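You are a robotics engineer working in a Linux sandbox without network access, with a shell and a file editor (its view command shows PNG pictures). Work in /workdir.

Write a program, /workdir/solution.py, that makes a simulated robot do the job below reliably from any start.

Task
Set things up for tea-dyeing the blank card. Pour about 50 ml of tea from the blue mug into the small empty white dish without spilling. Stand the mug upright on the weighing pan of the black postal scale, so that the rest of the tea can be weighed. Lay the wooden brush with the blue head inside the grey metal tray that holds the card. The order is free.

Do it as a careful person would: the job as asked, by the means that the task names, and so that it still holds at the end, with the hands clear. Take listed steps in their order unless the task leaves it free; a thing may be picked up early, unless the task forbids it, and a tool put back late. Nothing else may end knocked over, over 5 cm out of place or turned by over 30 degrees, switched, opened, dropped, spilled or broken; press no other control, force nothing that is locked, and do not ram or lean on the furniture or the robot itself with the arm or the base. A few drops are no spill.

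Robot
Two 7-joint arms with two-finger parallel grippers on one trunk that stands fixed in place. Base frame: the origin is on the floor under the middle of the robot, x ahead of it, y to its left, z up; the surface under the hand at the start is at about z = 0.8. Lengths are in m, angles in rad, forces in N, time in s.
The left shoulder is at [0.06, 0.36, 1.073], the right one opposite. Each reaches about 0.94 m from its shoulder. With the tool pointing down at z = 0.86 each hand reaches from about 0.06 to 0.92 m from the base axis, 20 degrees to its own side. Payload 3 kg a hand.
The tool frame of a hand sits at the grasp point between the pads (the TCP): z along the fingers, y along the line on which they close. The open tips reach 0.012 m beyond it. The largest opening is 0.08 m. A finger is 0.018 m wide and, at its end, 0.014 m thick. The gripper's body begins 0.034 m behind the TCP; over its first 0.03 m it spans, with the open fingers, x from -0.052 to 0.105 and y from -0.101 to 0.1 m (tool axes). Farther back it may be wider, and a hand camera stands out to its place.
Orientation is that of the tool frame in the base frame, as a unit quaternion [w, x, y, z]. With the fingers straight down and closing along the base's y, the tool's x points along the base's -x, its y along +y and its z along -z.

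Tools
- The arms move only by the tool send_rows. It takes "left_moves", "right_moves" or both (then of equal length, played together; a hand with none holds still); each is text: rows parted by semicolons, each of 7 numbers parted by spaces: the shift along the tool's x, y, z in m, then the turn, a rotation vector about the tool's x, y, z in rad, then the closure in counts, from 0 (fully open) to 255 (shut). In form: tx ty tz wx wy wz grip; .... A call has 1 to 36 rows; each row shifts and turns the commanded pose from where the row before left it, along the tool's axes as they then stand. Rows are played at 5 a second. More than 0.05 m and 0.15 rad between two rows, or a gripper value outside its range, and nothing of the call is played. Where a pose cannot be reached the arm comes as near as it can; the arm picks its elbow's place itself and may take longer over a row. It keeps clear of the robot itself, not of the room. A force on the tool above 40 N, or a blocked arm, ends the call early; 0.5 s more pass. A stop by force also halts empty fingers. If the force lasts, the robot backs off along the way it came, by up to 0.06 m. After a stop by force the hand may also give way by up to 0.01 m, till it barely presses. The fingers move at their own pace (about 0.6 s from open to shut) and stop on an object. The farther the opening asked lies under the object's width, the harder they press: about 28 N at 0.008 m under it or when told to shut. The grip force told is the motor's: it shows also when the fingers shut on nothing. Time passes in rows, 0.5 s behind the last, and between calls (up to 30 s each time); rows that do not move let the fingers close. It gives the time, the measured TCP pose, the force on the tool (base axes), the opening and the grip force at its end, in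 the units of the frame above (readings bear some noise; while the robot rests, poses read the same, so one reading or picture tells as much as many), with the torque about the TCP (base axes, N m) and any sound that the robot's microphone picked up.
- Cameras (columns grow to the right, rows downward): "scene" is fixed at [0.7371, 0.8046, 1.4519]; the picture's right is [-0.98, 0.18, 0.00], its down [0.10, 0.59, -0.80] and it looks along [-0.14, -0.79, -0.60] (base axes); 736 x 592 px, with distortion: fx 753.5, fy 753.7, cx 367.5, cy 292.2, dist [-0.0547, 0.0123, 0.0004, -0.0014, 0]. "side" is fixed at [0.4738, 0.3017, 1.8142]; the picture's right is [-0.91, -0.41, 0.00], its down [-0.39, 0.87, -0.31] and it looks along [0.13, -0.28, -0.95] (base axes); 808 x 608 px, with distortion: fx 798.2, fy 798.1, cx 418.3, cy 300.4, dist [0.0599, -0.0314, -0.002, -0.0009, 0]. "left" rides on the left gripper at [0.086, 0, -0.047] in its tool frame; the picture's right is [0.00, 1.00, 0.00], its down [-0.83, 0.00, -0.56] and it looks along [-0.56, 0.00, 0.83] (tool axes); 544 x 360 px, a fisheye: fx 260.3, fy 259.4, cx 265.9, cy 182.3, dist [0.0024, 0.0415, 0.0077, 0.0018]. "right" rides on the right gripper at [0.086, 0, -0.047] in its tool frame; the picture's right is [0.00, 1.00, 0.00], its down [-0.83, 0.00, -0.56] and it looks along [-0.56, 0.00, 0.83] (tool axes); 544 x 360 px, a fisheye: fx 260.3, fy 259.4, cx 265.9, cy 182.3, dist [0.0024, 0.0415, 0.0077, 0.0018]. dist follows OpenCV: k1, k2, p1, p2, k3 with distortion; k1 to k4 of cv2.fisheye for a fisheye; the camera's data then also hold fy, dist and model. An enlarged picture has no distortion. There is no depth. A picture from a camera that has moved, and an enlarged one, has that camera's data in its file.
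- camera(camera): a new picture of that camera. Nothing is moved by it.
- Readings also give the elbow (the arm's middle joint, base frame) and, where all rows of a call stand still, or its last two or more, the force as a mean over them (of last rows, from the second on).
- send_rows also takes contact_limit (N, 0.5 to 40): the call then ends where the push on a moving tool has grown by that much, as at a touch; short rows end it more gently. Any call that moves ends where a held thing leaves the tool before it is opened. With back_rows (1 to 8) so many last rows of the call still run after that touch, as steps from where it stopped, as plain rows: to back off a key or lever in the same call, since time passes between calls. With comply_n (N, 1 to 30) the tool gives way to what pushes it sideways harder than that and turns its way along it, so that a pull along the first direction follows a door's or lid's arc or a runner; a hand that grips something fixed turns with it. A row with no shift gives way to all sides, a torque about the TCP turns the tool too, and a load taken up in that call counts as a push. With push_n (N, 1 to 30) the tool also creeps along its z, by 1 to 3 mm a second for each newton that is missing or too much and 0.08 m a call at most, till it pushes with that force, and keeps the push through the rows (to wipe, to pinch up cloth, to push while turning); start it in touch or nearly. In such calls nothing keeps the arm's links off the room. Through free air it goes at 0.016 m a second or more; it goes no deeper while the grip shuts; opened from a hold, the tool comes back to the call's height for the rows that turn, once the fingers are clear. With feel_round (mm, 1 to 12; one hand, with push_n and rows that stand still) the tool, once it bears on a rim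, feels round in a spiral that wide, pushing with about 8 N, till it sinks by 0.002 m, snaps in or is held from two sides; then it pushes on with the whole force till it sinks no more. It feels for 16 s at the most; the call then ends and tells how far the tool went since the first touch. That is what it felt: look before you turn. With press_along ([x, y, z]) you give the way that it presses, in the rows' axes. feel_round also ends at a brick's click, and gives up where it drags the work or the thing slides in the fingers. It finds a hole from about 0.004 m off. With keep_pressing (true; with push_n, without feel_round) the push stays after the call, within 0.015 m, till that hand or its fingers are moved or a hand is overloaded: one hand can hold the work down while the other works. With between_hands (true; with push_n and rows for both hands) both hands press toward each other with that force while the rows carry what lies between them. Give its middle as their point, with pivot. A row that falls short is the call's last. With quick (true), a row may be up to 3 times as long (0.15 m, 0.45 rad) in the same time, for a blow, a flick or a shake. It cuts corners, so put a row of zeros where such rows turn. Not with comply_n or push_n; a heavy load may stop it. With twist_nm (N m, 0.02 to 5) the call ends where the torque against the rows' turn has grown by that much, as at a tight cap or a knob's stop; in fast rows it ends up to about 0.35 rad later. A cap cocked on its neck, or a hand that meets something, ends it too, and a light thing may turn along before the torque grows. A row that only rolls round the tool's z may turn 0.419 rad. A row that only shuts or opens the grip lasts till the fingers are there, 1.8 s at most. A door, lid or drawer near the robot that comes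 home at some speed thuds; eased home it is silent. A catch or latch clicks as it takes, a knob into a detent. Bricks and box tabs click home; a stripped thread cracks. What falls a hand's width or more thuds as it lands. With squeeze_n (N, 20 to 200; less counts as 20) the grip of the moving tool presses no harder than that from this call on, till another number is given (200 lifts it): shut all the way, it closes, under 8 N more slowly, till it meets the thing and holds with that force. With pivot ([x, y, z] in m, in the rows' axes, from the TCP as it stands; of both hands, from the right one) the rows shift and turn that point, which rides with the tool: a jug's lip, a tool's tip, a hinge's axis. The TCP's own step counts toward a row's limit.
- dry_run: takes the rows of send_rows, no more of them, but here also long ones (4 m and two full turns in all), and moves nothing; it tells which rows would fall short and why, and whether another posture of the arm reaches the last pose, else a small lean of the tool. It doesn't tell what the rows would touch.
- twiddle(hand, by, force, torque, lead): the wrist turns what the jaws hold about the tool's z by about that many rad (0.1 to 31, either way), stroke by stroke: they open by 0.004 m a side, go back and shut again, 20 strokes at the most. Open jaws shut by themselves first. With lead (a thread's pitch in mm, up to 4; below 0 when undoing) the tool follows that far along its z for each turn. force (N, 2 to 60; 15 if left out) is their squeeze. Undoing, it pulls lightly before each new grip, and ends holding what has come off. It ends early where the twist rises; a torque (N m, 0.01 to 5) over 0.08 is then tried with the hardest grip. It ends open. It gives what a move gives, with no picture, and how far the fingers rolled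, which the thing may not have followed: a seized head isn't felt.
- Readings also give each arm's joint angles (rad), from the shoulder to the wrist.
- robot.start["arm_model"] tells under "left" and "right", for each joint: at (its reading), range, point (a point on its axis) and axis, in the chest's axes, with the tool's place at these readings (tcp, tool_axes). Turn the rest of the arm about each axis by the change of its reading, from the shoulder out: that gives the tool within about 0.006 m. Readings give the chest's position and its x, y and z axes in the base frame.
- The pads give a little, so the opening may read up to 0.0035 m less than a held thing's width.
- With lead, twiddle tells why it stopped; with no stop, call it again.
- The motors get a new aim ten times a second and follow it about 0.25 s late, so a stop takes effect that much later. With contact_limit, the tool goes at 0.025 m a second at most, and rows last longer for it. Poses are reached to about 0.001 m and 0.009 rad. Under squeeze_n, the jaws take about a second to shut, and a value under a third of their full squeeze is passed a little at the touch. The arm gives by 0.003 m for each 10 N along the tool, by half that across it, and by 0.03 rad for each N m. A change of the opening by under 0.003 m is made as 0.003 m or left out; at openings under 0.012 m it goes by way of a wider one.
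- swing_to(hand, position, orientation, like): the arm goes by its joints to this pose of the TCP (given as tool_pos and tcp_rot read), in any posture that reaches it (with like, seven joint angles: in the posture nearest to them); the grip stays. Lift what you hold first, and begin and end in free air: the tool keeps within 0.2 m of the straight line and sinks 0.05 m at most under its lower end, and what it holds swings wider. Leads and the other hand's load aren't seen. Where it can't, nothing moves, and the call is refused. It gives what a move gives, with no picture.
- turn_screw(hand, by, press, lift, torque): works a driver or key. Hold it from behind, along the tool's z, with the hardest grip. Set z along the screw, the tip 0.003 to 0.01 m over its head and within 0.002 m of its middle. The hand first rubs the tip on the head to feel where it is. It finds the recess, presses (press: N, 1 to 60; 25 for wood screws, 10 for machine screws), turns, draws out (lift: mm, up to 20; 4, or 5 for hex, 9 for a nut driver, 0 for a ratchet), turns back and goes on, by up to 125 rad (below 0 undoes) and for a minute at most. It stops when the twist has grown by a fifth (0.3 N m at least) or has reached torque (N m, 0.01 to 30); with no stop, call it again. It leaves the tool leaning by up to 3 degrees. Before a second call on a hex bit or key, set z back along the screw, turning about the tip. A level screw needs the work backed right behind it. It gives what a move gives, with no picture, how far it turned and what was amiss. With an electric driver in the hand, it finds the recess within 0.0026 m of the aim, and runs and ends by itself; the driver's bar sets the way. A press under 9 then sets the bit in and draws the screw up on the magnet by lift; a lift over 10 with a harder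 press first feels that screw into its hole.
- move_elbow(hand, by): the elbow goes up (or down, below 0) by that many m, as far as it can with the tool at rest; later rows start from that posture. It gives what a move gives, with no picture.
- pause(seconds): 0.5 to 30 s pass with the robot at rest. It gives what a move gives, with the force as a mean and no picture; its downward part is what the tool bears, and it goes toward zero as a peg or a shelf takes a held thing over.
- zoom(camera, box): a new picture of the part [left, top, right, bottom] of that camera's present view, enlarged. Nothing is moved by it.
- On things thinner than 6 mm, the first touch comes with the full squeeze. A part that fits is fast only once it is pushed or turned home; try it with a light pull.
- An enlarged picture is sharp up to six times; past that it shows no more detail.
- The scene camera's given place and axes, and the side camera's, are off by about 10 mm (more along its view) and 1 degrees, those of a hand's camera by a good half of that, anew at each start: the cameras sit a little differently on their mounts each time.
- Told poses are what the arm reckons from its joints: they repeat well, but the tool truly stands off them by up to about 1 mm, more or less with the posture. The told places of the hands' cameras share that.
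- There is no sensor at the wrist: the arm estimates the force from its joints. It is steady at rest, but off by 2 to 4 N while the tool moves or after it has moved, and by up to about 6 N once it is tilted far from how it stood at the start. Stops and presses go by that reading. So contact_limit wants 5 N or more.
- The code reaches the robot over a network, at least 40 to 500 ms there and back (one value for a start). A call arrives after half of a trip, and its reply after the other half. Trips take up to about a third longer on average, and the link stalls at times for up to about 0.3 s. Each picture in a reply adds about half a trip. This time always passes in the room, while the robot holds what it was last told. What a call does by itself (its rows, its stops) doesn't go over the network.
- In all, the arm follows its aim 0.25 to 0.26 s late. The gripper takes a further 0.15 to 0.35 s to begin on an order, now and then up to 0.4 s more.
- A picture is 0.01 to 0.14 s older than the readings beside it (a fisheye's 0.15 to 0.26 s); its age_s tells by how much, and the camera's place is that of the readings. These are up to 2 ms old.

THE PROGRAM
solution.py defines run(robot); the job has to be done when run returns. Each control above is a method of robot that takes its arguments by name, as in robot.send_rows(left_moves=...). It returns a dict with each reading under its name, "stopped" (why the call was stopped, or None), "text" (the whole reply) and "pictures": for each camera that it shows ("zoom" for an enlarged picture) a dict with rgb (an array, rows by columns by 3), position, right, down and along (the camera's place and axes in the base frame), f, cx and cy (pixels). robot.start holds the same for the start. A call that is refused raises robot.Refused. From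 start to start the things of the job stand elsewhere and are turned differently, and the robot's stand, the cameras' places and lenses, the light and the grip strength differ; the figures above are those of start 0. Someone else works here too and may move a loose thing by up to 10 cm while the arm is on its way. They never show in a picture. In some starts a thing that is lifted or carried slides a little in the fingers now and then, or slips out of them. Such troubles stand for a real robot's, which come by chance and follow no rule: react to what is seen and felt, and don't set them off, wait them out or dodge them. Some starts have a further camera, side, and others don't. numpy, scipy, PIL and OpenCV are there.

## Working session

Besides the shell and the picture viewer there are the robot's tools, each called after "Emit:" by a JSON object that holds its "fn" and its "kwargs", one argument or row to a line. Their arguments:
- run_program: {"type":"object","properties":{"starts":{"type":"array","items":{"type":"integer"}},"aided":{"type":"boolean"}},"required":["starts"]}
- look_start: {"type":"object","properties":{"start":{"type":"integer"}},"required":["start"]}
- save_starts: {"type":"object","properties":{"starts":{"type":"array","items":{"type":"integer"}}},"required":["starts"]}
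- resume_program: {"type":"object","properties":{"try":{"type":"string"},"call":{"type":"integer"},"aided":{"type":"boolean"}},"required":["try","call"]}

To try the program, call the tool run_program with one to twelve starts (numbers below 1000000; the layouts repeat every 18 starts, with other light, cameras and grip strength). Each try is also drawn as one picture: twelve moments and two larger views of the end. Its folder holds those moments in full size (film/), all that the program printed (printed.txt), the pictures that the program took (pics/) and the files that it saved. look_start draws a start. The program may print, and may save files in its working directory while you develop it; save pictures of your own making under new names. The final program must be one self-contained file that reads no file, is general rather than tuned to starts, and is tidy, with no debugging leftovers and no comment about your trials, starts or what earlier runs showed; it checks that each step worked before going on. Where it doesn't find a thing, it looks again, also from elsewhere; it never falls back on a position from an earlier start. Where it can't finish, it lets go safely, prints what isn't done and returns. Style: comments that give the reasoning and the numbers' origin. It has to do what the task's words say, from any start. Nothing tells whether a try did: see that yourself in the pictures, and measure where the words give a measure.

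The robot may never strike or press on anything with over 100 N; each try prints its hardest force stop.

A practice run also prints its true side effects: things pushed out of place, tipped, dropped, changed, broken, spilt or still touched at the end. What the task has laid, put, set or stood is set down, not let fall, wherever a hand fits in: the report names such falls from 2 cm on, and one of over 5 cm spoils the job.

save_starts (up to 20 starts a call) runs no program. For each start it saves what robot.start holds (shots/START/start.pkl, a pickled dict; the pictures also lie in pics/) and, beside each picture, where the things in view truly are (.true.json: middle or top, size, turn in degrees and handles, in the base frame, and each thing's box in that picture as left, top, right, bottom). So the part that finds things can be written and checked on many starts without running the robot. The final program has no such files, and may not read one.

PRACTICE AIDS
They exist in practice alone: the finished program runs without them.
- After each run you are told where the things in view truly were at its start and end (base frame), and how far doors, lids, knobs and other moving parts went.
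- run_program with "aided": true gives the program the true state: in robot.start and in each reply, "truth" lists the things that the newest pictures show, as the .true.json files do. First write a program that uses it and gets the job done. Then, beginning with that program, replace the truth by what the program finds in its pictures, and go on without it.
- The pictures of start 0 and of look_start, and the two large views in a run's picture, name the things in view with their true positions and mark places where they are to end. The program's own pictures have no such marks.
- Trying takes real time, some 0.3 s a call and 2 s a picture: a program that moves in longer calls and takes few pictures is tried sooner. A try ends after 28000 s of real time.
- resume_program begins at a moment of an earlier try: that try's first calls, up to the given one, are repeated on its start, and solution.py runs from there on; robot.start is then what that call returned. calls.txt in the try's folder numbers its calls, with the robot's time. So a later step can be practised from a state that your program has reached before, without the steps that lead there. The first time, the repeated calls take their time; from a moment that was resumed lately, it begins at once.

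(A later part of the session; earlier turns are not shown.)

```bash
cd /workdir/dev; cat src/a_head.py src/b_view.py src/c_cal.py
```

```text
"""Set things up for tea-dyeing: pour 50 ml of tea, stand the mug on the scale, lay the brush in the tray.

The hands' cameras map the counter, and each thing is found again from close by before it is touched.
The tea's level, seen in the mug, gives the tilt for the pour, and afterwards tells how much has gone.
The things' sizes were measured on the things themselves; their places always come from the pictures.
Lengths are in m and angles in rad, in the base frame unless a comment names another.
"""
import functools
import itertools

import cv2
import numpy as np
from scipy import ndimage
from scipy.optimize import least_squares
from scipy.spatial.transform import Rotation

UP = np.array([0.0, 0.0, 1.0])


def turn(rotvec):
    return Rotation.from_rotvec(rotvec).as_matrix()


def heading(angle):
    """The level unit vector(s) at an angle from the base's x."""
    angle = np.asarray(angle, float)
    return np.stack([np.cos(angle), np.sin(angle), np.zeros_like(angle)], -1)


def wrap(angle):
    return (angle + np.pi) % (2 * np.pi) - np.pi


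def unit(vectors):
    return vectors / np.maximum(np.linalg.norm(vectors, axis=-1, keepdims=True), 1e-12)


def frame(position, rotation=np.eye(3)):
    """A pose as a 4 by 4 matrix; many positions or rotations give many poses."""
    pose = np.zeros(np.broadcast_shapes(np.shape(position)[:-1], np.shape(rotation)[:-2]) + (4, 4))
    pose[..., :3, :3], pose[..., :3, 3], pose[..., 3, 3] = rotation, position, 1.0
    return pose


def level_pose(position, yaw):
    return frame(position, np.stack([heading(yaw), heading(yaw + np.pi / 2), 0 * heading(yaw) + UP], -1))


def placed(pose, points):
    """Points given in a pose's frame, in the frame around it; for many poses, a cloud for each."""
    shift = pose[..., None, :3, 3] if pose.ndim > 2 else pose[:3, 3]
    return np.asarray(points) @ np.swapaxes(pose[..., :3, :3], -1, -2) + shift


def raised(pose, height):
    return frame(height * UP) @ pose


def bearing(vector):
    return np.arctan2(vector[1], vector[0])


def level_distance(first, second):
    return np.linalg.norm(np.subtract(first, second)[..., :2], axis=-1)


class Trouble(Exception):
    """A step that can't be finished."""


# ------------------------------------------------------------------ pictures

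class View:
    """A camera's picture. `hiding` lists clouds of points that block the sight. For a hand's
    camera, `mount` is its shift and turn off its told place, and `opening` that of the fingers."""

    def __init__(self, picture, hiding=(), mount=np.zeros(6), opening=None):
        self.picture, self.hiding, self.mount, self.opening = picture, hiding, mount, opening
        self.rgb = np.asarray(picture["rgb"], np.float32)
        axes = np.array([picture["right"], picture["down"], picture["along"]], float).T
        axes = Rotation.from_matrix(axes).as_matrix()
        self.position = np.array(picture["position"], float) + axes @ mount[:3]
        self.axes = axes @ turn(mount[3:])
        self.focal = np.array([picture["f"], picture.get("fy", picture["f"])], float)
        self.centre = np.array([picture["cx"], picture["cy"]], float)
        self.fisheye = picture.get("model") == "fisheye"

    def pixels(self, points):
        local = (np.asarray(points, float) - self.position) @ self.axes
        if self.fisheye:
            across = np.hypot(local[..., 0], local[..., 1]) + 1e-12
            angle = np.arctan2(across, local[..., 2])
            bent = angle * np.polyval([*self.picture["dist"][3::-1], 1.0], angle ** 2)
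            flat = local[..., :2] * (bent / across)[..., None]
        else:
            flat = local[..., :2] / np.maximum(local[..., 2:], 1e-4)
        return flat * self.focal + self.centre

    def shows(self, pixels, margin=2):
        rows, columns = self.rgb.shape[:2]
        return ((pixels >= margin) & (pixels <= np.array([columns, rows]) - 1 - margin)).all(-1)

    def zoom(self, robot, camera, place, radius):
        """An enlarged picture of what lies within `radius` of a place; None if that is out of view."""
        middle = self.pixels(place)
        half = self.focal[0] * radius / np.linalg.norm(place - self.position)
        box = np.clip([middle - half, middle + half], 0, self.rgb.shape[1::-1]).astype(int)
        if np.ptp(box, axis=0).min() < half:
            return None
        picture = robot.zoom(camera=camera, box=box.ravel().tolist())["pictures"]["zoom"]
        return View(picture, self.hiding, self.mount, self.opening)

    def shadow(self, clouds):
        """An image that is 1 where the convex hulls of these clouds of points cover it."""
        covered = np.zeros(self.rgb.shape[:2], np.float32)
        for points in clouds:
            corners = np.clip(np.rint(self.pixels(points)), -5000, 5000).astype(np.int32)
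            cv2.fillConvexPoly(covered, cv2.convexHull(corners), 1.0)
        return covered

    def brightness(self):
        """Log brightness: a step in it means the same in shade and in full light."""
        return np.log(self.rgb.mean(-1) + 12.0)

    def balanced(self):
        """The picture with the light's colour cast taken out."""
        rgb = cv2.GaussianBlur(self.rgb, (0, 0), 0.6)
        logs = np.log(rgb + 8.0)
        level = logs.mean(-1)
        # The room is white and grey for the most part; burnt-out pixels no longer show the cast.
        plain = (level > np.percentile(level, 40)) & (self.rgb.max(-1) < 250) & (np.ptp(logs, axis=-1) < 0.4)
        cast = np.median((logs - level[..., None])[plain], 0) if plain.any() else 0.0
        return np.exp(logs - cast) - 8.0

    def blueness(self):
        return self.balanced[..., 2] - self.balanced[..., 0]

    def colours(self):
        """Images that are 1 where a pixel has that colour, by the ratios of red, green and blue."""
        red, green, blue = np.moveaxis(np.log(self.balanced + 8.0), -1, 0)
        # In full light the wood washes out toward a pale yellow.
        glare = np.clip((self.rgb[..., 0] - 200) / 55, 0, 1)
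        masks = {"blue": (blue - red > 0.33) & (green - red > 0.0) & (blue - green > 0.15),
                 "wood": (red - blue > 0.5 - 0.2 * glare) & (red - green > 0.15 - 0.11 * glare) & (green - blue > 0.2),
                 "purple": (blue - green > 0.35) & (red - green > 0.15),
                 "green": (green - red > 0.25) & (green - blue > 0.2),
                 "red": (red - green > 0.5) & (np.abs(green - blue) < 0.25)}
        return {name: mask.astype(np.float32) for name, mask in masks.items()}


def sample(image, pixels):
    """The image's values at an array of pixel places (of any shape)."""
    at = [pixels[..., 1], pixels[..., 0]]
    if image.ndim == 2:
        return ndimage.map_coordinates(image, at, order=1, mode="nearest")
    return np.stack([sample(image[..., k], pixels) for k in range(image.shape[2])], -1)


def outline_in_picture(view, outline):
    """An outline is (points, tangents, outward). Gives its pixels and outward unit normals."""
    points, tangents, outward = outline
    pixels = view.pixels(points)
    along = unit(view.pixels(points + 1e-4 * tangents) - pixels)
    normals = np.stack([along[..., 1], -along[..., 0]], -1)
    side = ((view.pixels(points + 1e-4 * outward) - pixels) * normals).sum(-1)
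    return pixels, normals * np.where(side < 0, -1.0, 1.0)[..., None]


def fit_outline(view, image, model, start, spread, reaches, floor, polarity=1):
    """Fit model(parameters) -> outline to the edges of an image.

    Each round looks `reach` pixels to either side of every outline point for the steepest step
    (rising outward with polarity 1, of either sign with 0) and solves for the parameters, which
    are held near `start` within `spread`. Gives them, and for each point whether it lies on a
    step of at least `floor` a pixel.
    """
    start, spread = np.array(start, float), np.array(spread, float)
    found = start.copy()
    for reach in reaches:
        pixels, normals = outline_in_picture(view, model(found))
        offsets = np.arange(-reach - 1, reach + 1.01, 0.5)
        profile = sample(image, pixels[:, None] + offsets[:, None] * normals[:, None])
        slope = np.gradient(profile, 0.5, axis=1)
        slope = np.abs(slope) if polarity == 0 else polarity * slope
        slope = ndimage.gaussian_filter1d(slope, 1.0, axis=1, mode="nearest")
        best = slope[:, 1:-1].argmax(1) + 1
        before, peak, after = (slope[np.arange(len(best)), best + k] for k in (-1, 0, 1))
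        fraction = np.clip(0.5 * (after - before) / np.maximum(2 * peak - before - after, 1e-9), -1, 1)
        edges = pixels + (offsets[best] + 0.5 * fraction)[:, None] * normals
        usable = (peak > floor) & view.shows(edges)

        def misfit(scaled):
            return ((view.pixels(model(start + scaled * spread)[0]) - edges) * normals).sum(-1)

        def residuals(scaled, width=max(0.5, reach / 4)):
            # Cauchy weighting of the edges alone: stray edges count little, the prior in full.
            off = misfit(scaled)[usable]
            return np.r_[np.sign(off) * 2 * width * np.sqrt(np.log1p((off / width) ** 2)), scaled]

        scaled = least_squares(residuals, (found - start) / spread, max_nfev=15).x
        found = start + scaled * spread
    return found, usable & (np.abs(misfit(scaled)) < max(1.0, reaches[-1] / 2))


# ------------------------------------------------------------------ the hand's own camera

# The camera's told axes (columns: right, down, along) and place in the tool frame.
CAMERA_AXES = np.array([[0.0, -0.8269, -0.5624], [1.0, 0.0, 0.0], [0.0, -0.5624, 0.8269]])
CAMERA_PLACE = np.array([0.0857, 0.0, -0.0478])
# The black pad of a fully open finger, as a box in the tool frame (measured in its pictures).
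PAD_X, PAD_INNER, PAD_OUTER, PAD_TOP, PAD_END = 0.0092, 0.0401, 0.0485, -0.005, 0.009


def pad_outline():
    """The edges of both pads that the camera sees against something lighter."""
    x, inner, outer, top, end = PAD_X, PAD_INNER, PAD_OUTER, PAD_TOP, PAD_END
    edges = [((x, outer, top + 0.002), (x, outer, end - 0.002), (0, 1, 0)),
             ((x, inner + 0.001, end), (x, outer - 0.0015, end), (0, 0, 1)),
             ((-x, inner + 0.001, top), (-x, outer - 0.002, top), (0, 0, -1)),
             ((-x, inner, top + 0.001), (-x, inner, top + 0.005), (0, -1, 0)),
             ((0.003 - x, outer, top), (x - 0.003, outer, top), (0, 1, 0))]
    rows = [np.array([point, unit(np.subtract(last, first)), outward]) * (1, side, 1)
            for side in (1, -1) for first, last, outward in edges
            for point in np.linspace(first, last, 6)]
    return tuple(np.stack(rows, 1))


def measure_mount(picture):
    """How the camera sits off its told place, from where it sees the open fingers' pads.

    The told place is off by up to 15 mm. Tied to the pads, whatever lies near the fingers is
    measured to about a millimetre. Gives the mount and the share of the pads' edges found.
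    """
    view = View({**picture, "position": np.zeros(3), "right": (1, 0, 0), "down": (0, 1, 0),
                 "along": (0, 0, 1)})
    points, tangents, outward = pad_outline()

    def model(mount):
        axes = CAMERA_AXES @ turn(mount[3:])
        return (points - CAMERA_PLACE - CAMERA_AXES @ mount[:3]) @ axes, tangents @ axes, outward @ axes

    image = cv2.GaussianBlur(view.brightness(), (0, 0), 0.7)
    across, along = np.arange(-0.012, 0.0121, 0.001), np.arange(-0.020, 0.0201, 0.002)
    shifts = np.stack(np.meshgrid(across, across, along), -1).reshape(-1, 3)
    normals = outline_in_picture(view, model(np.zeros(6)))[1]
    pixels = view.pixels(model(np.zeros(6))[0] - shifts[:, None])
    step = sample(image, pixels + 2.5 * normals) - sample(image, pixels - 2.5 * normals)
    start = np.r_[shifts[np.clip(step, -0.5, 0.7).mean(1).argmax()], np.zeros(3)]
    mount, on_edge = fit_outline(view, image, model, start, [0.005] * 6, (4, 2, 2), 0.05)
    return mount, on_edge.mean()


def in_sight(view, points):
    """Which points a camera sees, past its own hand and whatever else hides them."""
    pixels = view.pixels(points)
    seen = view.shows(pixels)
    if view.hiding:
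        seen &= sample(cv2.dilate(view.shadow(view.hiding), np.ones((9, 9))), pixels) < 0.5
    if view.opening is None:
        return seen
    sight = unit((np.asarray(points) - view.position) @ view.axes)
    in_tool = sight @ CAMERA_AXES.T
    # Where the line of sight crosses the plane of the fingers.
    crossing = CAMERA_PLACE + in_tool * (CAMERA_PLACE[0] / np.maximum(-in_tool[..., :1], 1e-6))
    y, z = np.abs(crossing[..., 1]), crossing[..., 2]
    hidden = (z < -0.022) | ((z < 0.020) & (y > view.opening / 2 - 0.012) & (y < view.opening / 2 + 0.045))
    return seen & (sight[..., 2] > 0.38) & ~hidden
```

```bash
cd /workdir/dev; cat src/d_find.py
```

```text
# ------------------------------------------------------------------ the things (sizes in m)

COUNTER_Z = 0.8
COUNTER_DEPTH = 0.45
MUG_HEIGHT, MUG_RADIUS, MUG_BODY, MUG_FOOT = 0.095, 0.040, 0.039, 0.037
MUG_DEPTH, MUG_BORE = 0.0885, 0.0343
MUG_GLAZE = 0.0382          # radius at which the blue glaze meets the white on top of the rim
# The middle line of the handle: distance from the mug's axis, height over its foot.
MUG_HANDLE = np.array([(0.047, 0.081), (0.056, 0.081), (0.065, 0.074), (0.071, 0.060),
                       (0.069, 0.046), (0.060, 0.033), (0.049, 0.026)])
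DISH_HEIGHT, DISH_RADIUS = 0.030, 0.042
DISH_RIDGE = 0.0412         # radius of the top of its rim
TIN_HEIGHT, TIN_RADIUS = 0.022, 0.035
SCALE_SIZE, SCALE_HEIGHT = (0.22, 0.17), 0.018
SCALE_DISPLAY, SCALE_PAN = -0.086, 0.018    # their middles along the scale's length
TRAY_SIZE, TRAY_HEIGHT = (0.24, 0.18), 0.014
BRUSH_LENGTH, BRUSH_WIDTH, BRUSH_HEAD, BRUSH_THICKNESS = 0.206, 0.036, 0.058, 0.008
# Along the brush from its middle: its ends, where the head begins, and half the handle's width.
BRUSH_TAIL, BRUSH_NECK, BRUSH_TIP = -BRUSH_LENGTH / 2, BRUSH_LENGTH / 2 - BRUSH_HEAD, BRUSH_LENGTH / 2
BRUSH_HANDLE = np.array([(-0.095, 0.0082), (-0.045, 0.0075), (-0.015, 0.0075), (0.005, 0.0085), (0.025, 0.0102),
                         (0.04, 0.0118)])


class Thing:
    """Where something stands: `place` (x, y, z), its `yaw`, and whatever else was measured.

    To the hands it is a block: a rectangle of `size`, grown by `radius`, that ends at `top`.
    `lean` is the rotation that tilts it off the upright.
    """

    def __init__(self, place, yaw=0.0, size=(0.0, 0.0), radius=0.0, top=None, lean=np.eye(3), **more):
        self.place, self.yaw, self.lean = np.array(place, float), float(yaw), lean
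        self.size, self.radius = np.array(size, float), radius
        self.top = self.place[2] if top is None else top
        self.__dict__.update(more)

    def pose(self):
        return frame(self.place, self.lean @ turn(self.yaw * UP))

    def leans(self):
        return self.lean[2, 2] < 1.0

    def local(self, points):
        """Points in the thing's own axes."""
        return (np.asarray(points) - self.place) @ self.pose()[:3, :3]

    def beside(self, points):
        """How far points are outside the thing, seen from above."""
        local = np.abs(self.local(points))
        along, across = local[..., 0] - self.size[0] / 2, local[..., 1] - self.size[1] / 2
        return (np.hypot(np.maximum(along, 0), np.maximum(across, 0))
                + np.minimum(np.maximum(along, across), 0) - self.radius)

    def gaps(self, points):
        return np.maximum(self.beside(points), points[..., 2] - self.top)


class Survey:
    """Pictures laid over one another as a map of the counter, or of its part `around` a thing."""

    def __init__(self, views, around=None, reach=0.28, cell=0.002):
        low, high = (0.30, -0.62), (1.04, 0.66)
        if around is not None:
            low, high = around.place - reach, around.place + reach
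        self.xs, self.ys = (np.arange(low[k], high[k], cell) for k in (0, 1))
        self.cells = np.stack(np.meshgrid(self.xs, self.ys, [0.0], indexing="ij"), -1)[:, :, 0]
        self.views, self.cell = views, cell
        self.laid = {}

    def lay(self, images, height):
        """Each view's image at that height over the counter, and where the view has sight."""
        if height not in self.laid:
            points = self.cells + (COUNTER_Z + height) * UP
            self.laid[height] = ([view.pixels(points).astype(np.float32) for view in self.views],
                                 np.array([in_sight(view, points) for view in self.views]))
        pixels, seen = self.laid[height]
        return np.array([cv2.remap(image.astype(np.float32), at, None, cv2.INTER_LINEAR)
                         for image, at in zip(images, pixels)]), seen

    def colour(self, name, height):
        """The share of the views in which each cell has that colour."""
        maps, seen = self.lay([view.colours[name] for view in self.views], height)
        return (maps * seen).sum(0) / np.maximum(seen.sum(0), 1)

    def edges(self, height):
        """Edge strength (0 to 1) with the doubled angle of its normal as two layers; sight as a third.

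        Doubling makes it blind to which side is lighter, since glare turns the tray from dark to
        white; faint edges count almost as much as strong ones, since the dish is white on white.
        """
        # Enlarged pictures are finer than the map; smoothing them first takes out their grain.
        images = [view.brightness() if view.fisheye else cv2.GaussianBlur(view.brightness(), (0, 0), 1.5)
                  for view in self.views]
        maps, seen = self.lay(images, height)
        total = np.zeros(maps.shape[1:], complex)
        for image, mask in zip(maps, seen):
            slope = ndimage.gaussian_filter(image, 0.7, (1, 0)) + 1j * ndimage.gaussian_filter(image, 0.7, (0, 1))
            total += mask * slope ** 2 / (np.abs(slope) ** 2 + 0.02 ** 2)
        total /= np.maximum(seen.sum(0), 1)
        return [cv2.GaussianBlur(layer.astype(np.float32), (0, 0), 0.8)
                for layer in (total.real, total.imag, seen.any(0))]

    def match(self, edges, outline):
        """For an outline centred on each cell: the share of it that lies along edges, and that is in sight."""
        points, outward = outline[0], outline[2]
        spots = np.rint(points[:, :2] / self.cell).astype(int)
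        half = np.abs(spots).max()
        doubled = (outward[:, 0] + 1j * outward[:, 1]) ** 2
        sums = []
        for layer, weights in zip(edges, (doubled.real, doubled.imag, 1.0)):
            kernel = np.zeros((2 * half + 1,) * 2, np.float32)
            np.add.at(kernel, tuple((spots + half).T), weights / len(points))
            sums.append(cv2.filter2D(layer, -1, kernel, borderType=cv2.BORDER_CONSTANT))
        return sums[0] + sums[1], sums[2]

    def best(self, score, allowed, height):
        cell = np.unravel_index(np.where(allowed, score, -1).argmax(), score.shape)
        return self.cells[cell] + (COUNTER_Z + height) * UP, score[cell] if allowed[cell] else -1

    def best_rectangle(self, size, height, allowed, yaws=np.radians(np.arange(-90, 90, 4))):
        """The rectangle that best lies along the edges. Up to three fifths of it may be out of sight."""
        edges = self.edges(height)

        def best_at(yaw):
            found, seen = self.match(edges, rectangle_outline((0, 0, 0), yaw, size))
            place, score = self.best(found / np.maximum(seen, 0.4), allowed, height)
            return Thing(place, yaw, size, score=score)

        rough = max(map(best_at, yaws), key=lambda one: one.score)
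        return max(map(best_at, rough.yaw + np.radians([-2, -1, 0, 1, 2])), key=lambda one: one.score)

    def rings(self, radius, height, least=6):
        """For each cell, how well the worse half of a ring round it lies along the edges.

        A corner or a handle fits a part of a ring; only a round thing fits it on all sides.
        Of the ring's eight arcs, `least` should be in sight.
        """
        edges = self.edges(height)
        arcs = np.linspace(0, 2 * np.pi, 120, endpoint=False).reshape(8, -1)
        found, seen = np.stack([self.match(edges, circle_outline(np.zeros(3), radius, arc)) for arc in arcs], 1)
        scores = np.sort(np.where(seen > 0.6, found / np.maximum(seen, 0.6), 1.0), 0)
        half = ((seen > 0.6).sum(0) + 1) // 2
        return (scores * (np.arange(8)[:, None, None] < half)).sum(0) / np.maximum(half, least / 2)

    def off(self, things, margin):
        """The cells that are further than `margin` outside these things."""
        clear = np.ones(self.cells.shape[:2], bool)
        for thing in things:
            if thing is not None:
                clear &= thing.beside(self.cells) > margin
        return clear

    def blobs(self, mask):
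        """The connected patches of a mask as arrays of cells, largest first."""
        labels, count = ndimage.label(mask, np.ones((3, 3)))
        sizes = np.bincount(labels.ravel(), minlength=count + 1)[1:]
        return [self.cells[labels == label + 1] for label in np.argsort(-sizes)[:6]]


def rectangle_outline(place, yaw, size, gap=0.004):
    """A level rectangle's sides, short of the corners, which may be rounded."""
    rows = []
    for side in range(4):
        outward, along = heading(yaw + side * np.pi / 2), heading(yaw + (side + 1) * np.pi / 2)
        half = size[1 - side % 2] / 2 - 0.012
        rows += [(place + outward * size[side % 2] / 2 + along * at, along, outward)
                 for at in np.arange(-half, half, gap)]
    return tuple(np.stack(rows, 1))


def circle_outline(centre, radius, angles=np.linspace(0, 2 * np.pi, 120, endpoint=False)):
    return centre + radius * heading(angles), heading(angles + np.pi / 2), heading(angles)


def find_wall(survey):
    """The x of the wall, erring to the near side."""
    middle = np.abs(survey.ys - 0.05) < 0.35
    lines = np.sqrt(np.clip(survey.edges(0.0)[0][:, middle].mean(1), 0, None))
    # Three long edges: the foot of the wall, and the counter's front 0.44 and 0.458 m before it.
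    score = sum(np.interp(survey.xs - before, survey.xs, lines, left=0.0) for before in (0.0, 0.44, 0.458))
    return survey.xs[score.argmax()] - 0.006


def find_scale(survey, on_counter, before):
    """The scale, with its yaw pointing from the display to the pan; or None. `before` is its last sighting."""
    maps, seen = survey.lay([view.brightness() for view in survey.views], SCALE_HEIGHT)
    # Glare lies elsewhere in each view, so the darkest view tells the top's own shade.
    shade = np.array([image - np.percentile(image[mask & on_counter], 75) if (mask & on_counter).any() else image
                      for image, mask in zip(maps, seen)])
    shade = np.where(seen, shade, 0.0).min(0)
    dark = ndimage.uniform_filter((shade < -1.0).astype(float), round(0.14 / survey.cell)) * on_counter
    scale = survey.best_rectangle(SCALE_SIZE, SCALE_HEIGHT, dark > max(0.5, dark.max() - 0.2))
    if scale.score < 0.4:
        return None
    local = scale.local(survey.cells)
    ends = [np.median(shade[(np.abs(local[..., 0] - side * SCALE_DISPLAY) < 0.010) & (np.abs(local[..., 1]) < 0.026)])
            for side in (1, -1)]
    # The display's end is the lighter one; as the mug may hide it, the last sighting counts too.
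    if ends[1] > ends[0] + (0.5 * np.cos(scale.yaw - before.yaw) if before else 0.0):
        scale.yaw = wrap(scale.yaw + np.pi)
    return scale


def find_tray(survey, on_counter, scale):
    """The tray: a rectangle of its size that is not the scale; or None."""
    tray = survey.best_rectangle(TRAY_SIZE, TRAY_HEIGHT, on_counter & survey.off([scale], 0.06))
    return tray if tray.score > 0.3 else None


def find_rings(survey, allowed, radius, height):
    """Up to three places where a round thing of that size may stand, the likeliest first."""
    score, found = survey.rings(radius, height), []
    for _ in range(3):
        place, fit = survey.best(score, allowed & survey.off(found, 0.01), height)
        if fit > 0.15:
            found.append(Thing(place, radius=radius, score=fit))
    return found


def confirm_dish(view, near, within=0.015, least=6):
    """The dish, if a close or enlarged picture shows its rim `within` that far of there; else None."""
    survey = Survey([view], near, within + 0.05, 0.001)
    close = level_distance(survey.cells, near.place) < within
    place, score = survey.best(survey.rings(DISH_RIDGE, DISH_HEIGHT, least), close, DISH_HEIGHT)
    print("dish", np.round(place, 4), round(float(score), 2), round(float(survey.rings(TIN_RADIUS, TIN_HEIGHT)[close].max()), 2), in_sight(view, circle_outline(place, DISH_RIDGE)[0]).mean().round(2))  #DEV
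    # The paste tin is pale and round too, but a little smaller.
    if score < max(0.48, survey.rings(TIN_RADIUS, TIN_HEIGHT)[close].max() - 0.05):
        return None
    return Thing(place, radius=DISH_RADIUS, score=score)


def still_there(view, thing):
    """Whether a rectangular thing's edges lie within 0.016 m of where they were, and no better elsewhere."""
    survey, height = Survey([view], thing), thing.top - COUNTER_Z
    apart = level_distance(survey.cells, thing.place)
    here, elsewhere = (survey.best_rectangle(thing.size, height, apart < reach, thing.yaw + np.radians([-4, 0, 4]))
                       for reach in (0.016, 0.12))
    print("there", np.round(here.place - thing.place, 3), round(float(here.score), 2), np.round(elsewhere.place - thing.place, 3), round(float(elsewhere.score), 2))  #DEV
    return here.score > max(0.4, elsewhere.score - 0.1)


def mug_votes(views, feet, lean):
    """For each place that a mug's foot might have: the signs for it less those against, and their number."""
    votes, counts = 0, 0
    for view in views:
        sight = (view.position - feet.mean(0)) @ lean
        half = np.arccos(min(MUG_RADIUS / np.hypot(*sight[:2]), 0.7))
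        front = heading(bearing(sight) + half * np.linspace(-0.8, 0.8, 7))
        flanks = heading(bearing(sight) + half * np.array([-1, 1]))
        # Blue on the wall that faces the camera; not blue beside it, before it, or in the opening.
        inside = [front * (MUG_BODY - 0.001) + height * UP for height in (0.014, 0.035, 0.060, 0.087)]
        outside = [flanks * (MUG_RADIUS + 0.006) + height * UP for height in (0.015, 0.04, 0.06, 0.08)]
        outside += [front * (MUG_RADIUS + 0.006), front * 0.030 + MUG_HEIGHT * UP]
        for offsets, sign in ((inside, 1), (outside, -1)):
            points = feet[:, None] + np.vstack(offsets) @ lean.T
            seen = in_sight(view, points)
            blue = sample(view.colours["blue"], view.pixels(points))
            votes, counts = votes + (sign * (2 * blue - 1) * seen).sum(1), counts + seen.sum(1)
    return votes, counts


def mug_near(views, place, scale, tilt, toward):
    """The best fit within 0.05 m of a place for a mug that leans so far that way, and its votes."""
    steps, lean = np.linspace(-0.05, 0.05, 21 if tilt else 41), turn(tilt * heading(toward + np.pi / 2))
    feet = place + np.stack(np.meshgrid(steps, steps, [0.0]), -1).reshape(-1, 3)
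    if scale is not None and not tilt:
        feet[scale.beside(feet) < 0, 2] = scale.top
    feet[:, 2] += MUG_FOOT * np.sin(tilt)
    votes, counts = mug_votes(views, feet, lean)
    best = votes.argmax()
    return Thing(feet[best] + MUG_HEIGHT * lean[:, 2], radius=MUG_RADIUS, lean=lean, votes=votes[best],
                 score=votes[best] / max(counts[best], 1))


def find_mug(survey, on_counter, scale, may_lean):
    """The mug: `place` is the middle of its rim and `yaw` points to its handle; or None."""
    # From steeply above, the mug may show less blue than the brush's head.
    for blob in survey.blobs(on_counter & (survey.colour("blue", 0.045) > 0.6))[:2]:
        near = functools.partial(mug_near, survey.views, blob.mean(0) + COUNTER_Z * UP, scale)
        mug = near(0.0, 0.0)
        if DEVOPT.get("v"): print("mugvote", np.round(mug.place, 3), round(mug.votes), round(mug.score, 2))  #DEV
        if may_lean:
            # By their heights, the tray's rim and the scale's edge tilt it by 10 to 25 degrees.
            leans = itertools.product(np.radians([11, 16, 22]), np.radians(np.arange(0, 360, 20)))
            leaning = max(itertools.starmap(near, leans), key=lambda one: one.votes)
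            print("leanvote", round(mug.score, 2), round(leaning.score, 2), np.round(leaning.place, 3), np.round(leaning.lean[:, 2], 2))  #DEV
            if leaning.score > max(mug.score + 0.08, 0.7):
                mug = leaning
        if mug.votes > 25 and mug.score > 0.6:
            mug.yaw = handle_yaw(survey.views, mug)
            return mug
    return None


def handle_yaw(views, mug):
    """The direction in which a handle would explain the blue seen outside the mug's body."""
    yaws, foot = np.radians(np.arange(0, 360, 4)), mug.pose() @ frame(-MUG_HEIGHT * UP)
    arcs = placed(foot, heading(yaws)[:, None] * MUG_HANDLE[:, :1] + MUG_HANDLE[:, 1:] * UP)
    body = np.vstack([placed(foot, circle_outline(height * UP, MUG_RADIUS + 0.003)[0]) for height in (0, MUG_HEIGHT)])
    votes = np.zeros(len(yaws))
    for view in views:
        pixels = view.pixels(arcs)
        telling = in_sight(view, arcs) & (sample(view.shadow([body]), pixels) < 0.5)
        votes += ((2 * sample(view.colours["blue"], pixels) - 1) * telling).sum(1)
    return wrap(mug.yaw + yaws[ndimage.gaussian_filter1d(votes, 1.5, mode="wrap").argmax()])


def find_brush(survey, on_counter):
    """The brush: `place` is its middle and `yaw` points to its head; or None."""
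    wood, blue = (survey.colour(name, BRUSH_THICKNESS * 0.75) for name in ("wood", "blue"))
    best = None
    for blob in survey.blobs(on_counter & (ndimage.gaussian_filter(wood, 0.8) > 0.4)):
        if len(blob) < 60:
            break
        axis = np.linalg.svd(blob - blob.mean(0), full_matrices=False)[2][0]
        # Tea has the colour of wood and the mug that of the head, but the tea in the dish is a wide
        # patch: its cells scatter 0.018 m about its axis, the handle's 0.006 m.
        if np.std(blob @ np.cross(UP, axis)) > 0.009:
            continue
        for ahead in (axis, -axis):
            aside = np.cross(UP, ahead)
            middles = blob.mean(0) + np.arange(-0.06, 0.11, 0.001)[:, None] * ahead

            def share(layer, first, last, width):
                strip = (np.linspace(first, last, 12)[:, None, None] * ahead
                         + np.array([-width, 0, width])[:, None] * aside).reshape(-1, 3)
                cells = ((middles[:, None] + strip)[..., :2] - survey.cells[0, 0, :2]) / survey.cell
                return sample(layer, cells[..., ::-1]).mean(1)

            # Wood from the tail to the neck and no further, then blue to the tip.
            tail, neck, tip = BRUSH_TAIL, BRUSH_NECK, BRUSH_TIP
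            handle, head = share(wood, tail + 0.015, neck, 0.003), share(blue, neck, tip, 0.008)
            ends = (share(wood, neck - 0.01, neck, 0.003) - share(wood, neck, neck + 0.01, 0.003)
                    + share(wood, tail, tail + 0.02, 0.003) - share(wood, tail - 0.02, tail, 0.003))
            score = handle + 0.5 * head + 0.25 * ends
            at = score.argmax()
            if handle[at] > 0.45 and head[at] > 0.3 and (best is None or score[at] > best.score):
                best = Thing(middles[at] + (COUNTER_Z + BRUSH_THICKNESS) * UP, bearing(ahead),
                             (BRUSH_LENGTH, BRUSH_WIDTH), score=score[at])
    return best


def find_bystanders(survey, on_counter):
    """What else could be in the way of a hand or its load, by colour, as lists of upright cylinders."""
    found = {}
    # The spray bottle is 0.1 m wide and 0.225 m tall, the sponge 0.09 by 0.06 m and 0.032 m tall;
    # the red things are the wax pellets in their tray, which is 0.09 by 0.07 m, and the tools for them.
    for colour, level, foot, radius, height, count in (("purple", 0.005, 0.065, 0.055, 0.23, 1),
                                                       ("green", 0.03, 0.13, 0.058, 0.033, 1),
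                                                       ("red", 0.008, 0.13, 0.06, 0.013, 3)):
        # Grown by 0.01 m, so that labels and gaps don't split a patch.
        patches = ndimage.maximum_filter(survey.colour(colour, level) > 0.45, 11)
        for blob in survey.blobs(on_counter & patches)[:count]:
            if len(blob) * survey.cell ** 2 > 0.0015:
                # A tall thing is smeared over the map behind its foot.
                away = min((level_distance(blob, view.position) for view in survey.views), key=np.min)
                place = blob[away < away.min() + foot].mean(0) + COUNTER_Z * UP
                found.setdefault(colour, []).append(Thing(place, radius=radius, top=COUNTER_Z + height))
    return found
```

```bash
cd /workdir/dev; cat src/e_close.py src/j_run.py src/z_dev.py; cat exp/lean.py; cat x.sh build.sh lib.py
```

```text
# ------------------------------------------------------------------ measuring from close by

# Standing, the mug can only be elsewhere on the top; leaning on an edge, its tilt is known to about
# 5 degrees; held, it can only sink and tilt between the pads.
STANDING_SPREAD = (0.006, 0.006, 0.001, 0.004, 0.004)
LEANING_SPREAD = (0.006, 0.006, 0.004, 0.08, 0.08)
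HELD_SPREAD = (0.0006, 0.0015, 0.006, 0.1, 0.04)


def held_volume(tilt):
    """The ml that the mug holds when tilted so far: its bore below the level of the lip."""
    across = np.linspace(-MUG_BORE, MUG_BORE, 200)
    depth = np.clip(MUG_DEPTH - np.multiply.outer(np.tan(tilt), MUG_BORE - across), 0, None)
    return 1e6 * (2 * np.sqrt(MUG_BORE ** 2 - across ** 2) * depth).sum(-1) * (across[1] - across[0])


def tilt_holding(volume):
    tilts = np.radians(np.arange(89.0, -0.1, -0.25))
    return np.interp(volume, held_volume(tilts), tilts)


def fit_rim(view, mug):
    """The middle of a standing mug's rim, from the line where its blue glaze ends; or None."""
    reach = view.focal[0] / np.linalg.norm(mug.place - view.position) * 0.001
    centre, on_edge = fit_outline(view, view.blueness(), lambda at: circle_outline(at, MUG_GLAZE), mug.place,
                                  [0.01, 0.01, 0.004], np.ceil(reach * np.array([8, 4, 1.5, 0.6])), 1.5)
    print("rim", np.round(centre, 4), round(on_edge.mean(), 2))  #DEV
    return centre if on_edge.mean() > 0.45 and abs(centre[2] - mug.place[2]) < 0.006 else None


def tea_depth(view, rim):
    """How far under the rim the tea stands: where the white far wall turns dark; or None."""
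    far = bearing(rim - view.position) + np.radians(np.arange(-40, 41, 4))
    depths = np.arange(0.005, MUG_DEPTH, 0.00025)
    points = rim + MUG_BORE * heading(far) - depths[:, None, None] * UP
    sight = points - view.position
    opening = view.position + sight * (rim[2] - view.position[2]) / sight[..., 2:]
    inside = level_distance(opening, rim) < MUG_BORE - 0.001
    shade = np.log(sample(cv2.GaussianBlur(view.rgb[..., 1:].mean(-1), (0, 0), 1.0), view.pixels(points)) + 6.0)
    drop = -ndimage.gaussian_filter1d(shade, 3, axis=0, order=1, mode="nearest") * inside
    # The tea may still be rocking a little, so the line may lie aslant.
    aside, (rows, columns) = np.sin(far - far.mean()), np.indices(drop.shape)
    lines = [ndimage.map_coordinates(drop, [rows + slant * aside, columns], order=1).mean(1)
             for slant in np.arange(-12, 13, 2)]
    strength = np.max(lines, 0)
    print("level", round(depths[strength.argmax()], 4), round(strength.max(), 3))  #DEV
    return depths[strength.argmax()] if strength.max() > 0.02 else None


def brush_in_space(views, sightings):
    """The brush's pose, from where it seems to lie on the counter in two views from side by side."""
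    rays = np.array([unit(brush.place - view.position) for view, brush in zip(views, sightings)])
    across = np.eye(3) - rays[:, :, None] * rays[:, None]
    middle = np.linalg.solve(across.sum(0), sum(part @ view.position for part, view in zip(across, views)))
    # Each view gives a plane that the handle lies in.
    axis = np.cross(*(np.cross(ray, heading(brush.yaw)) for ray, brush in zip(rays, sightings)))
    axis = unit(axis * (axis @ heading(sightings[0].yaw)))
    # It can't be under the counter, nor, propped on anything low, steeper than 0.3 rad.
    middle[2] = max(middle[2], COUNTER_Z + BRUSH_THICKNESS)
    steepest = min((middle[2] - COUNTER_Z - BRUSH_THICKNESS) / BRUSH_TIP, 0.3)
    slope = np.clip(axis[2], -steepest, steepest)
    return level_pose(middle, bearing(axis)) @ frame(np.zeros(3), turn([0.0, -slope, 0.0]))


def shows_brush(view, pose):
    """Whether a close view shows the brush in that pose: wood all along its handle, blue at its head."""
    for colour, first, last, least in (("wood", BRUSH_TAIL + 0.015, BRUSH_NECK - 0.005, 0.8),
                                       ("blue", BRUSH_NECK + 0.005, BRUSH_TIP - 0.005, 0.4)):
        strip = placed(pose, np.linspace([(first, aside, 0.0) for aside in (-0.006, 0.0, 0.006)],
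                                         [(last, aside, 0.0) for aside in (-0.006, 0.0, 0.006)], 24))
        seen = in_sight(view, strip[:, 1])
        found = sample(view.colours[colour], view.pixels(strip)).max(1)
        print("shows", colour, seen.sum(), round(float(found[seen].mean()), 2) if seen.any() else None)  #DEV
        if seen.sum() > 8 and found[seen].mean() < least:
            return False
    return True


def mug_outline(view, pose, handle, tcp):
    """The edge of the mug's blue body in a view, in the mug's own frame: both flanks, the foot, the rim.

    What is near the handle or the fingers is left out.
    """
    eye, tcp = placed(np.linalg.inv(pose), [view.position, tcp])
    facing, half = bearing(eye), np.arccos(min(MUG_BODY / np.hypot(*eye[:2]), 1.0))
    rows = [(MUG_BODY * heading(angle) - depth * UP, UP, heading(angle))
            for angle in (facing - half, facing + half) for depth in np.linspace(0.012, 0.084, 9)]
    for angle in facing + half * np.linspace(-0.8, 0.8, 21):
        outward, along = heading(angle), heading(angle + np.pi / 2)
        rows += [(MUG_FOOT * outward - (MUG_HEIGHT - 0.003) * UP, along, -UP),
                 (MUG_GLAZE * outward, along, UP)]
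    outline = np.stack(rows, 1)
    points = outline[0]
    arc = heading(handle) * MUG_HANDLE[:, :1] + (MUG_HANDLE[:, 1:] - MUG_HEIGHT) * UP
    apart = np.linalg.norm(unit(points - eye)[:, None] - unit(arc - eye), axis=-1) * np.linalg.norm(arc - eye, axis=-1)
    return outline[:, (apart.min(1) > 0.010) & (np.linalg.norm(points - tcp, axis=1) > 0.017)]


def placed_outline(pose, outline):
    return placed(pose, outline[0]), *(outline[1:] @ pose[:3, :3].T)


def shifted(pose, tcp, change):
    """A pose shifted along its x, y and z, and turned at the TCP about its x, y and, if given, z."""
    pivot = placed(np.linalg.inv(pose), tcp)
    rotvec = change[..., 3:] @ np.eye(change.shape[-1] - 3, 3)
    return pose @ frame(pivot, turn(rotvec)) @ frame(change[..., :3] - pivot)


def best_shifted(view, image, outline, last, tcp, tries, spread, width):
    """The pose near the `last` one in which an outline best lies along steps down in an image.

    `tries` lists the values to try for each number of a change. A step of 1 within `width` pixels
    to either side counts in full.
    """
    normals = width * outline_in_picture(view, placed_outline(last, outline))[1]
    changes = np.stack(np.meshgrid(*tries), -1).reshape(-1, len(tries))
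    poses = shifted(last, tcp, changes)
    pixels = view.pixels(placed(poses, outline[0]))
    steps = np.clip(sample(image, pixels - normals) - sample(image, pixels + normals), -1, 1)
    # A part may be outside the picture; where it would be inside and no edge shows, that counts against.
    fit = ((steps - 0.5) * view.shows(pixels, width + 2)).mean(1)
    best = (fit - 0.01 * np.linalg.norm(changes / spread, axis=1)).argmax()
    DEVOPT["fit"] = (changes[best], fit[best])  #DEV
    return poses[best]


def slid_mug(view, last, handle, tcp):
    """Roughly how a held mug hangs now: since its last pose it may have sunk, swung and drooped."""
    tries = (0.0, 0.0, np.arange(0.002, -0.025, -0.002), np.radians(np.arange(-16, 17, 2)),
             np.radians(np.arange(-4, 21, 2)))
    outline = mug_outline(view, last, handle, tcp)
    return best_shifted(view, view.blueness() / 15, outline, last, tcp, tries, HELD_SPREAD, 4)


def brush_outline():
    """The edges of the brush in its own frame; outward is where the picture turns from brown toward blue."""
    x, y = np.eye(3)[:2]
    rows = [((BRUSH_TAIL + 0.008) * x + 0.008 * heading(angle) - 0.001 * UP, heading(angle + np.pi / 2), heading(angle))
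            for angle in np.radians(np.arange(120, 241, 15))]
    for side in (1, -1):
        rows += [((at, side * np.interp(at, *BRUSH_HANDLE.T), -0.001), x, side * y)
                 for at in np.arange(-0.09, 0.041, 0.01)]
        rows += [((at, side * BRUSH_WIDTH / 2, 0.001), x, -side * y) for at in np.linspace(BRUSH_NECK + 0.005, 0.09, 4)]
    for aside in np.linspace(-0.009, 0.009, 6):
        rows += [((BRUSH_NECK, aside, 0.0), y, x), ((BRUSH_TIP, 1.6 * aside, -0.002), y, -x)]
    return np.stack(rows, 1)


def held_brush(view, last, tcp, lifted):
    """The pose of the brush between the pads. Lying, it can be further along or askew; lifted, it can sink and tip."""
    red, _, blue = np.moveaxis(np.log(view.balanced + 8.0), -1, 0)
    if lifted:
        tries = (np.linspace(-0.002, 0.002, 3), 0.0, np.linspace(-0.006, 0.006, 9),
                 0.0, np.radians(np.arange(-24, 25)), np.radians(np.arange(-3, 4)))
    else:
        tries = (np.linspace(-0.012, 0.012, 25), np.linspace(-0.002, 0.002, 9), 0.0,
                 0.0, 0.0, np.radians(np.arange(-12, 12.1, 0.5)))
    spread = (0.005, 0.002, 0.005, 1.0, 0.15, 0.1)
    return best_shifted(view, (red - blue) / 0.6, brush_outline(), last, tcp, tries, spread, 2.5)


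def fit_mug(view, guess, handle, tcp, spread):
    """The pose of a mug right before the hand, and the share of its outline that was found.

    A mug's pose has its origin in the middle of the rim and z up its axis; `handle` is the
    handle's direction in it. `spread` is how far it may be off the guess, as for shifted().
    """
    outline = mug_outline(view, guess, handle, tcp)
    outline = outline[:, view.shows(view.pixels(placed(guess, outline[0])), 6)]
    reaches = (7, 4, 2) if spread is HELD_SPREAD else (20, 9, 4, 2)
    change, on_edge = fit_outline(view, view.blueness(), lambda by: placed_outline(shifted(guess, tcp, by), outline),
                                  np.zeros(5), spread, reaches, 2.0, -1)
    print("mugfit", np.round(change[:3] * 1000, 1), np.round(np.degrees(change[3:]), 1), len(on_edge), round(on_edge.mean(), 2))  #DEV
    return shifted(guess, tcp, change), on_edge.mean()



# ------------------------------------------------------------------ the whole job

def attempt(step, *arguments):
    """Do a step. However it fails, the program goes on, since a load may still have to be set down."""
    try:
        step(*arguments)
    except Exception as trouble:
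        print(f"{type(trouble).__name__}: {trouble}")
        if not isinstance(trouble, Trouble): import traceback; print("Trouble", traceback.format_exc())  #DEV


def run(robot):
    np.set_printoptions(suppress=True, linewidth=200, legacy="1.25")  #DEV
    room = Room(robot)
    jobs = left = [TeaJob(room), BrushJob(room)]
    jobs = left = [job for job in jobs if type(job).__name__ not in DEVOPT.get("skip", "")]  #DEV
    for _ in range(3):
        for job in left:
            attempt(job.do)
            attempt(job.let_go)
        # Someone else works here too, so all is looked over at the end, and put right if need be.
        attempt(room.survey, "mug", "scale", "brush", "tray")
        left = [job for job in jobs if job.undone()]
        if not left:
            break
    for arm in room.arms:
        attempt(room.rest, arm)
    print("elbows", DEVOPT["leftout"], DEVOPT["rightout"])  #DEV
    for job in left:
        print("Not done:", "; ".join(job.undone()))
DEVOPT = {}
TRUTH = {}
def report(room, seen):
    def f(t): return None if t is None else '(%.3f %.3f %.0f)' % (*t.place[:2], np.degrees(t.yaw))
    print('wall %.3f' % room.wall, *[n + ' ' + str(f(seen.get(n))) for n in ('scale', 'tray', 'dish', 'mug', 'brush')], [k + f(b) for k, l in room.bystanders.items() for b in l[:1]])
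def dev_display(job):
    if not DEVOPT.get('display'): return
    arm, room = job.arm, job.room
    d = room.scale.place + SCALE_DISPLAY * heading(room.scale.yaw)
    view = room.look_at(arm, (d + room.dish.place) / 2 + [0.05, 0, 0], 0.25)
    ims = []
    for c, hx, hy, r in ((d, 0.018, 0.04, 0.05), (room.dish.place - 0.025 * UP, 0.11, 0.11, 0.15)):
        z = arm.zoom(view, c, r)
        P = c + np.stack(np.meshgrid(np.linspace(hx, -hx, int(200 * hx / hy)), np.linspace(hy, -hy, 200), [0.0], indexing='ij'), -1)[:, :, 0]
        im = sample(z.rgb, z.pixels(P))
        ims.append(np.clip(im / np.percentile(im, 90) * 220, 0, 255).astype(np.uint8))
    for az, col in zip(DEVOPT.get('marks', ()), ((255, 0, 0), (0, 160, 0))):
        u = -heading(az)[1::-1]
        cv2.line(ims[1], tuple((100 - 92 * u).astype(int).tolist()), tuple((100 - 100 * u).astype(int).tolist()), col, 2)
    job.shown = getattr(job, 'shown', 0) + 1
    cv2.imwrite('display%d.png' % job.shown, np.vstack(ims)[..., ::-1])
import pickle as _pk
_count = [0]
def _record(f):
    def g(view, *args, **kw):
        if DEVOPT.get('record'):
            _count[0] += 1
            v = {k: x for k, x in view.__dict__.items() if k not in ('rgb', 'balanced', 'colours')}
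            a = [('Thing', dict(x.__dict__)) if isinstance(x, Thing) else x for x in args]
            _pk.dump((v, a), open('rec%02d_%s.pkl' % (_count[0], f.__name__), 'wb'))
        return f(view, *args, **kw)
    return g
fit_mug, fit_rim, confirm_dish, tea_depth, still_there, shows_brush, held_brush = map(_record, (fit_mug, fit_rim, confirm_dish, tea_depth, still_there, shows_brush, held_brush))
import builtins as _b
def print(*a, **k):
    with open('log.txt', 'a') as f: _b.print(*a, file=f)
    if a and str(a[0]).startswith(('Not done', 'Trouble', 'About')): _b.print(*a)
_run = run
def run(robot):
    rng = np.random.default_rng(int(abs(robot.start["left_tool_pos"][0]) * 1e4) + DEVOPT.get("seed", 0))
    name, off = ("tray", "tray", "scale")[rng.integers(3)], rng.choice([-1, 1, 1]) * rng.uniform(0.008, 0.03)
    pour, state = TeaJob.pour, {}
    def first(self):
        if state: return pour(self)
        state[1] = 1
        room, arm = self.room, self.arm
        thing, here = getattr(room, name), arm.load_pose()
        line = np.linspace(here[:3, 3], thing.place, 300)
        at = line[np.argmax(thing.beside(line) < off)]
        print("LEAN", name, round(off, 3), np.round(at, 3))
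        room.carry(arm, level_pose(at, bearing(here[:3, 0])), self.in_fingers)
        arm.go(raised(arm.pose, -0.006)); arm.set_grip(grip_for(0.06)); arm.go(raised(arm.pose, 0.05)); arm.set_grip(SHUT)
        return False
    TeaJob.pour = first
    fsm = Room.find_slipped_mug
    def find(self, arm):
        r = fsm(self, arm)
        print("FOUND", r, np.round(self.mug.place, 4), np.round(self.mug.lean[:, 2], 2), round(np.degrees(self.mug.yaw)))
        for t in robot.camera(camera=arm.name).get("truth", []):
            if t["name"] == "mug": print("TRUE", {k: t[k] for k in t if k in ("centre", "tilt", "turn", "foot_top_z", "yaw")})
        return r
    Room.find_slipped_mug = find
    _run(robot)
#!/bin/bash
cd /workdir/dev; cat src/[a-z]_*.py exp/$1.py > /workdir/solution.py; shift; for l in "$@"; do echo "$l" >> /workdir/solution.py; done
#!/bin/bash
# build.sh [final] [extra python line]
cd /workdir/dev/src
if [ "$1" = final ]; then cat [a-y]_*.py | grep -v '#DEV' > /workdir/solution.py
else cat [a-z]_*.py > /workdir/solution.py; echo "$1" >> /workdir/solution.py; fi
python3 -m pyflakes /workdir/solution.py 2>/dev/null; python3 -c "import ast;ast.parse(open('/workdir/solution.py').read())"; wc -l /workdir/solution.py
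import glob, json, os, re, sys, pickle
for _f in sorted(glob.glob('/workdir/dev/src/[a-z]_*.py')): exec(open(_f).read())
np.set_printoptions(precision=4, suppress=True, linewidth=200)
def pic(f):
    f=f[:-4] if f.endswith('.png') else f
    p=json.load(open(f+'.json')); p['rgb']=cv2.imread(f+'.png')[...,::-1].copy()
    return p
def rundir(n): return glob.glob('/workdir/runs/%03d_*'%n)[0]
def pics(n): return sorted(glob.glob(rundir(n)+'/pics/*.png'))
def mount(n,h): return measure_mount(pic(rundir(n)+'/pics/000_'+h))[0]
def draw(view,outlines,gain=1.0,scale=1):
    im=np.clip(view.rgb*gain,0,255).astype(np.uint8)[...,::-1].copy()
    im=cv2.resize(im,None,fx=scale,fy=scale,interpolation=cv2.INTER_CUBIC)
    for pts,c in zip(outlines,[(0,0,255),(0,255,0),(0,255,255),(255,0,255)]):
        for u in (view.pixels(pts)+0.5)*scale-0.5: cv2.circle(im,tuple(np.rint(u*16).astype(int)),12,c,-1,cv2.LINE_AA,4)
    return im
def rec(f):
    v,a=pickle.load(open(f,'rb')); view=View.__new__(View); view.__dict__.update(v); view.rgb=np.asarray(view.picture['rgb'],np.float32)
    def th(d):
        t=Thing.__new__(Thing); t.__dict__.update(d); return t
    return view,[th(x[1]) if isinstance(x,tuple) and len(x)==2 and isinstance(x[0],str) else x for x in a]
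def recs(n,name=''): return sorted(glob.glob(rundir(n)+'/**/rec*%s.pkl'%name,recursive=True))
import builtins; P=builtins.print
```

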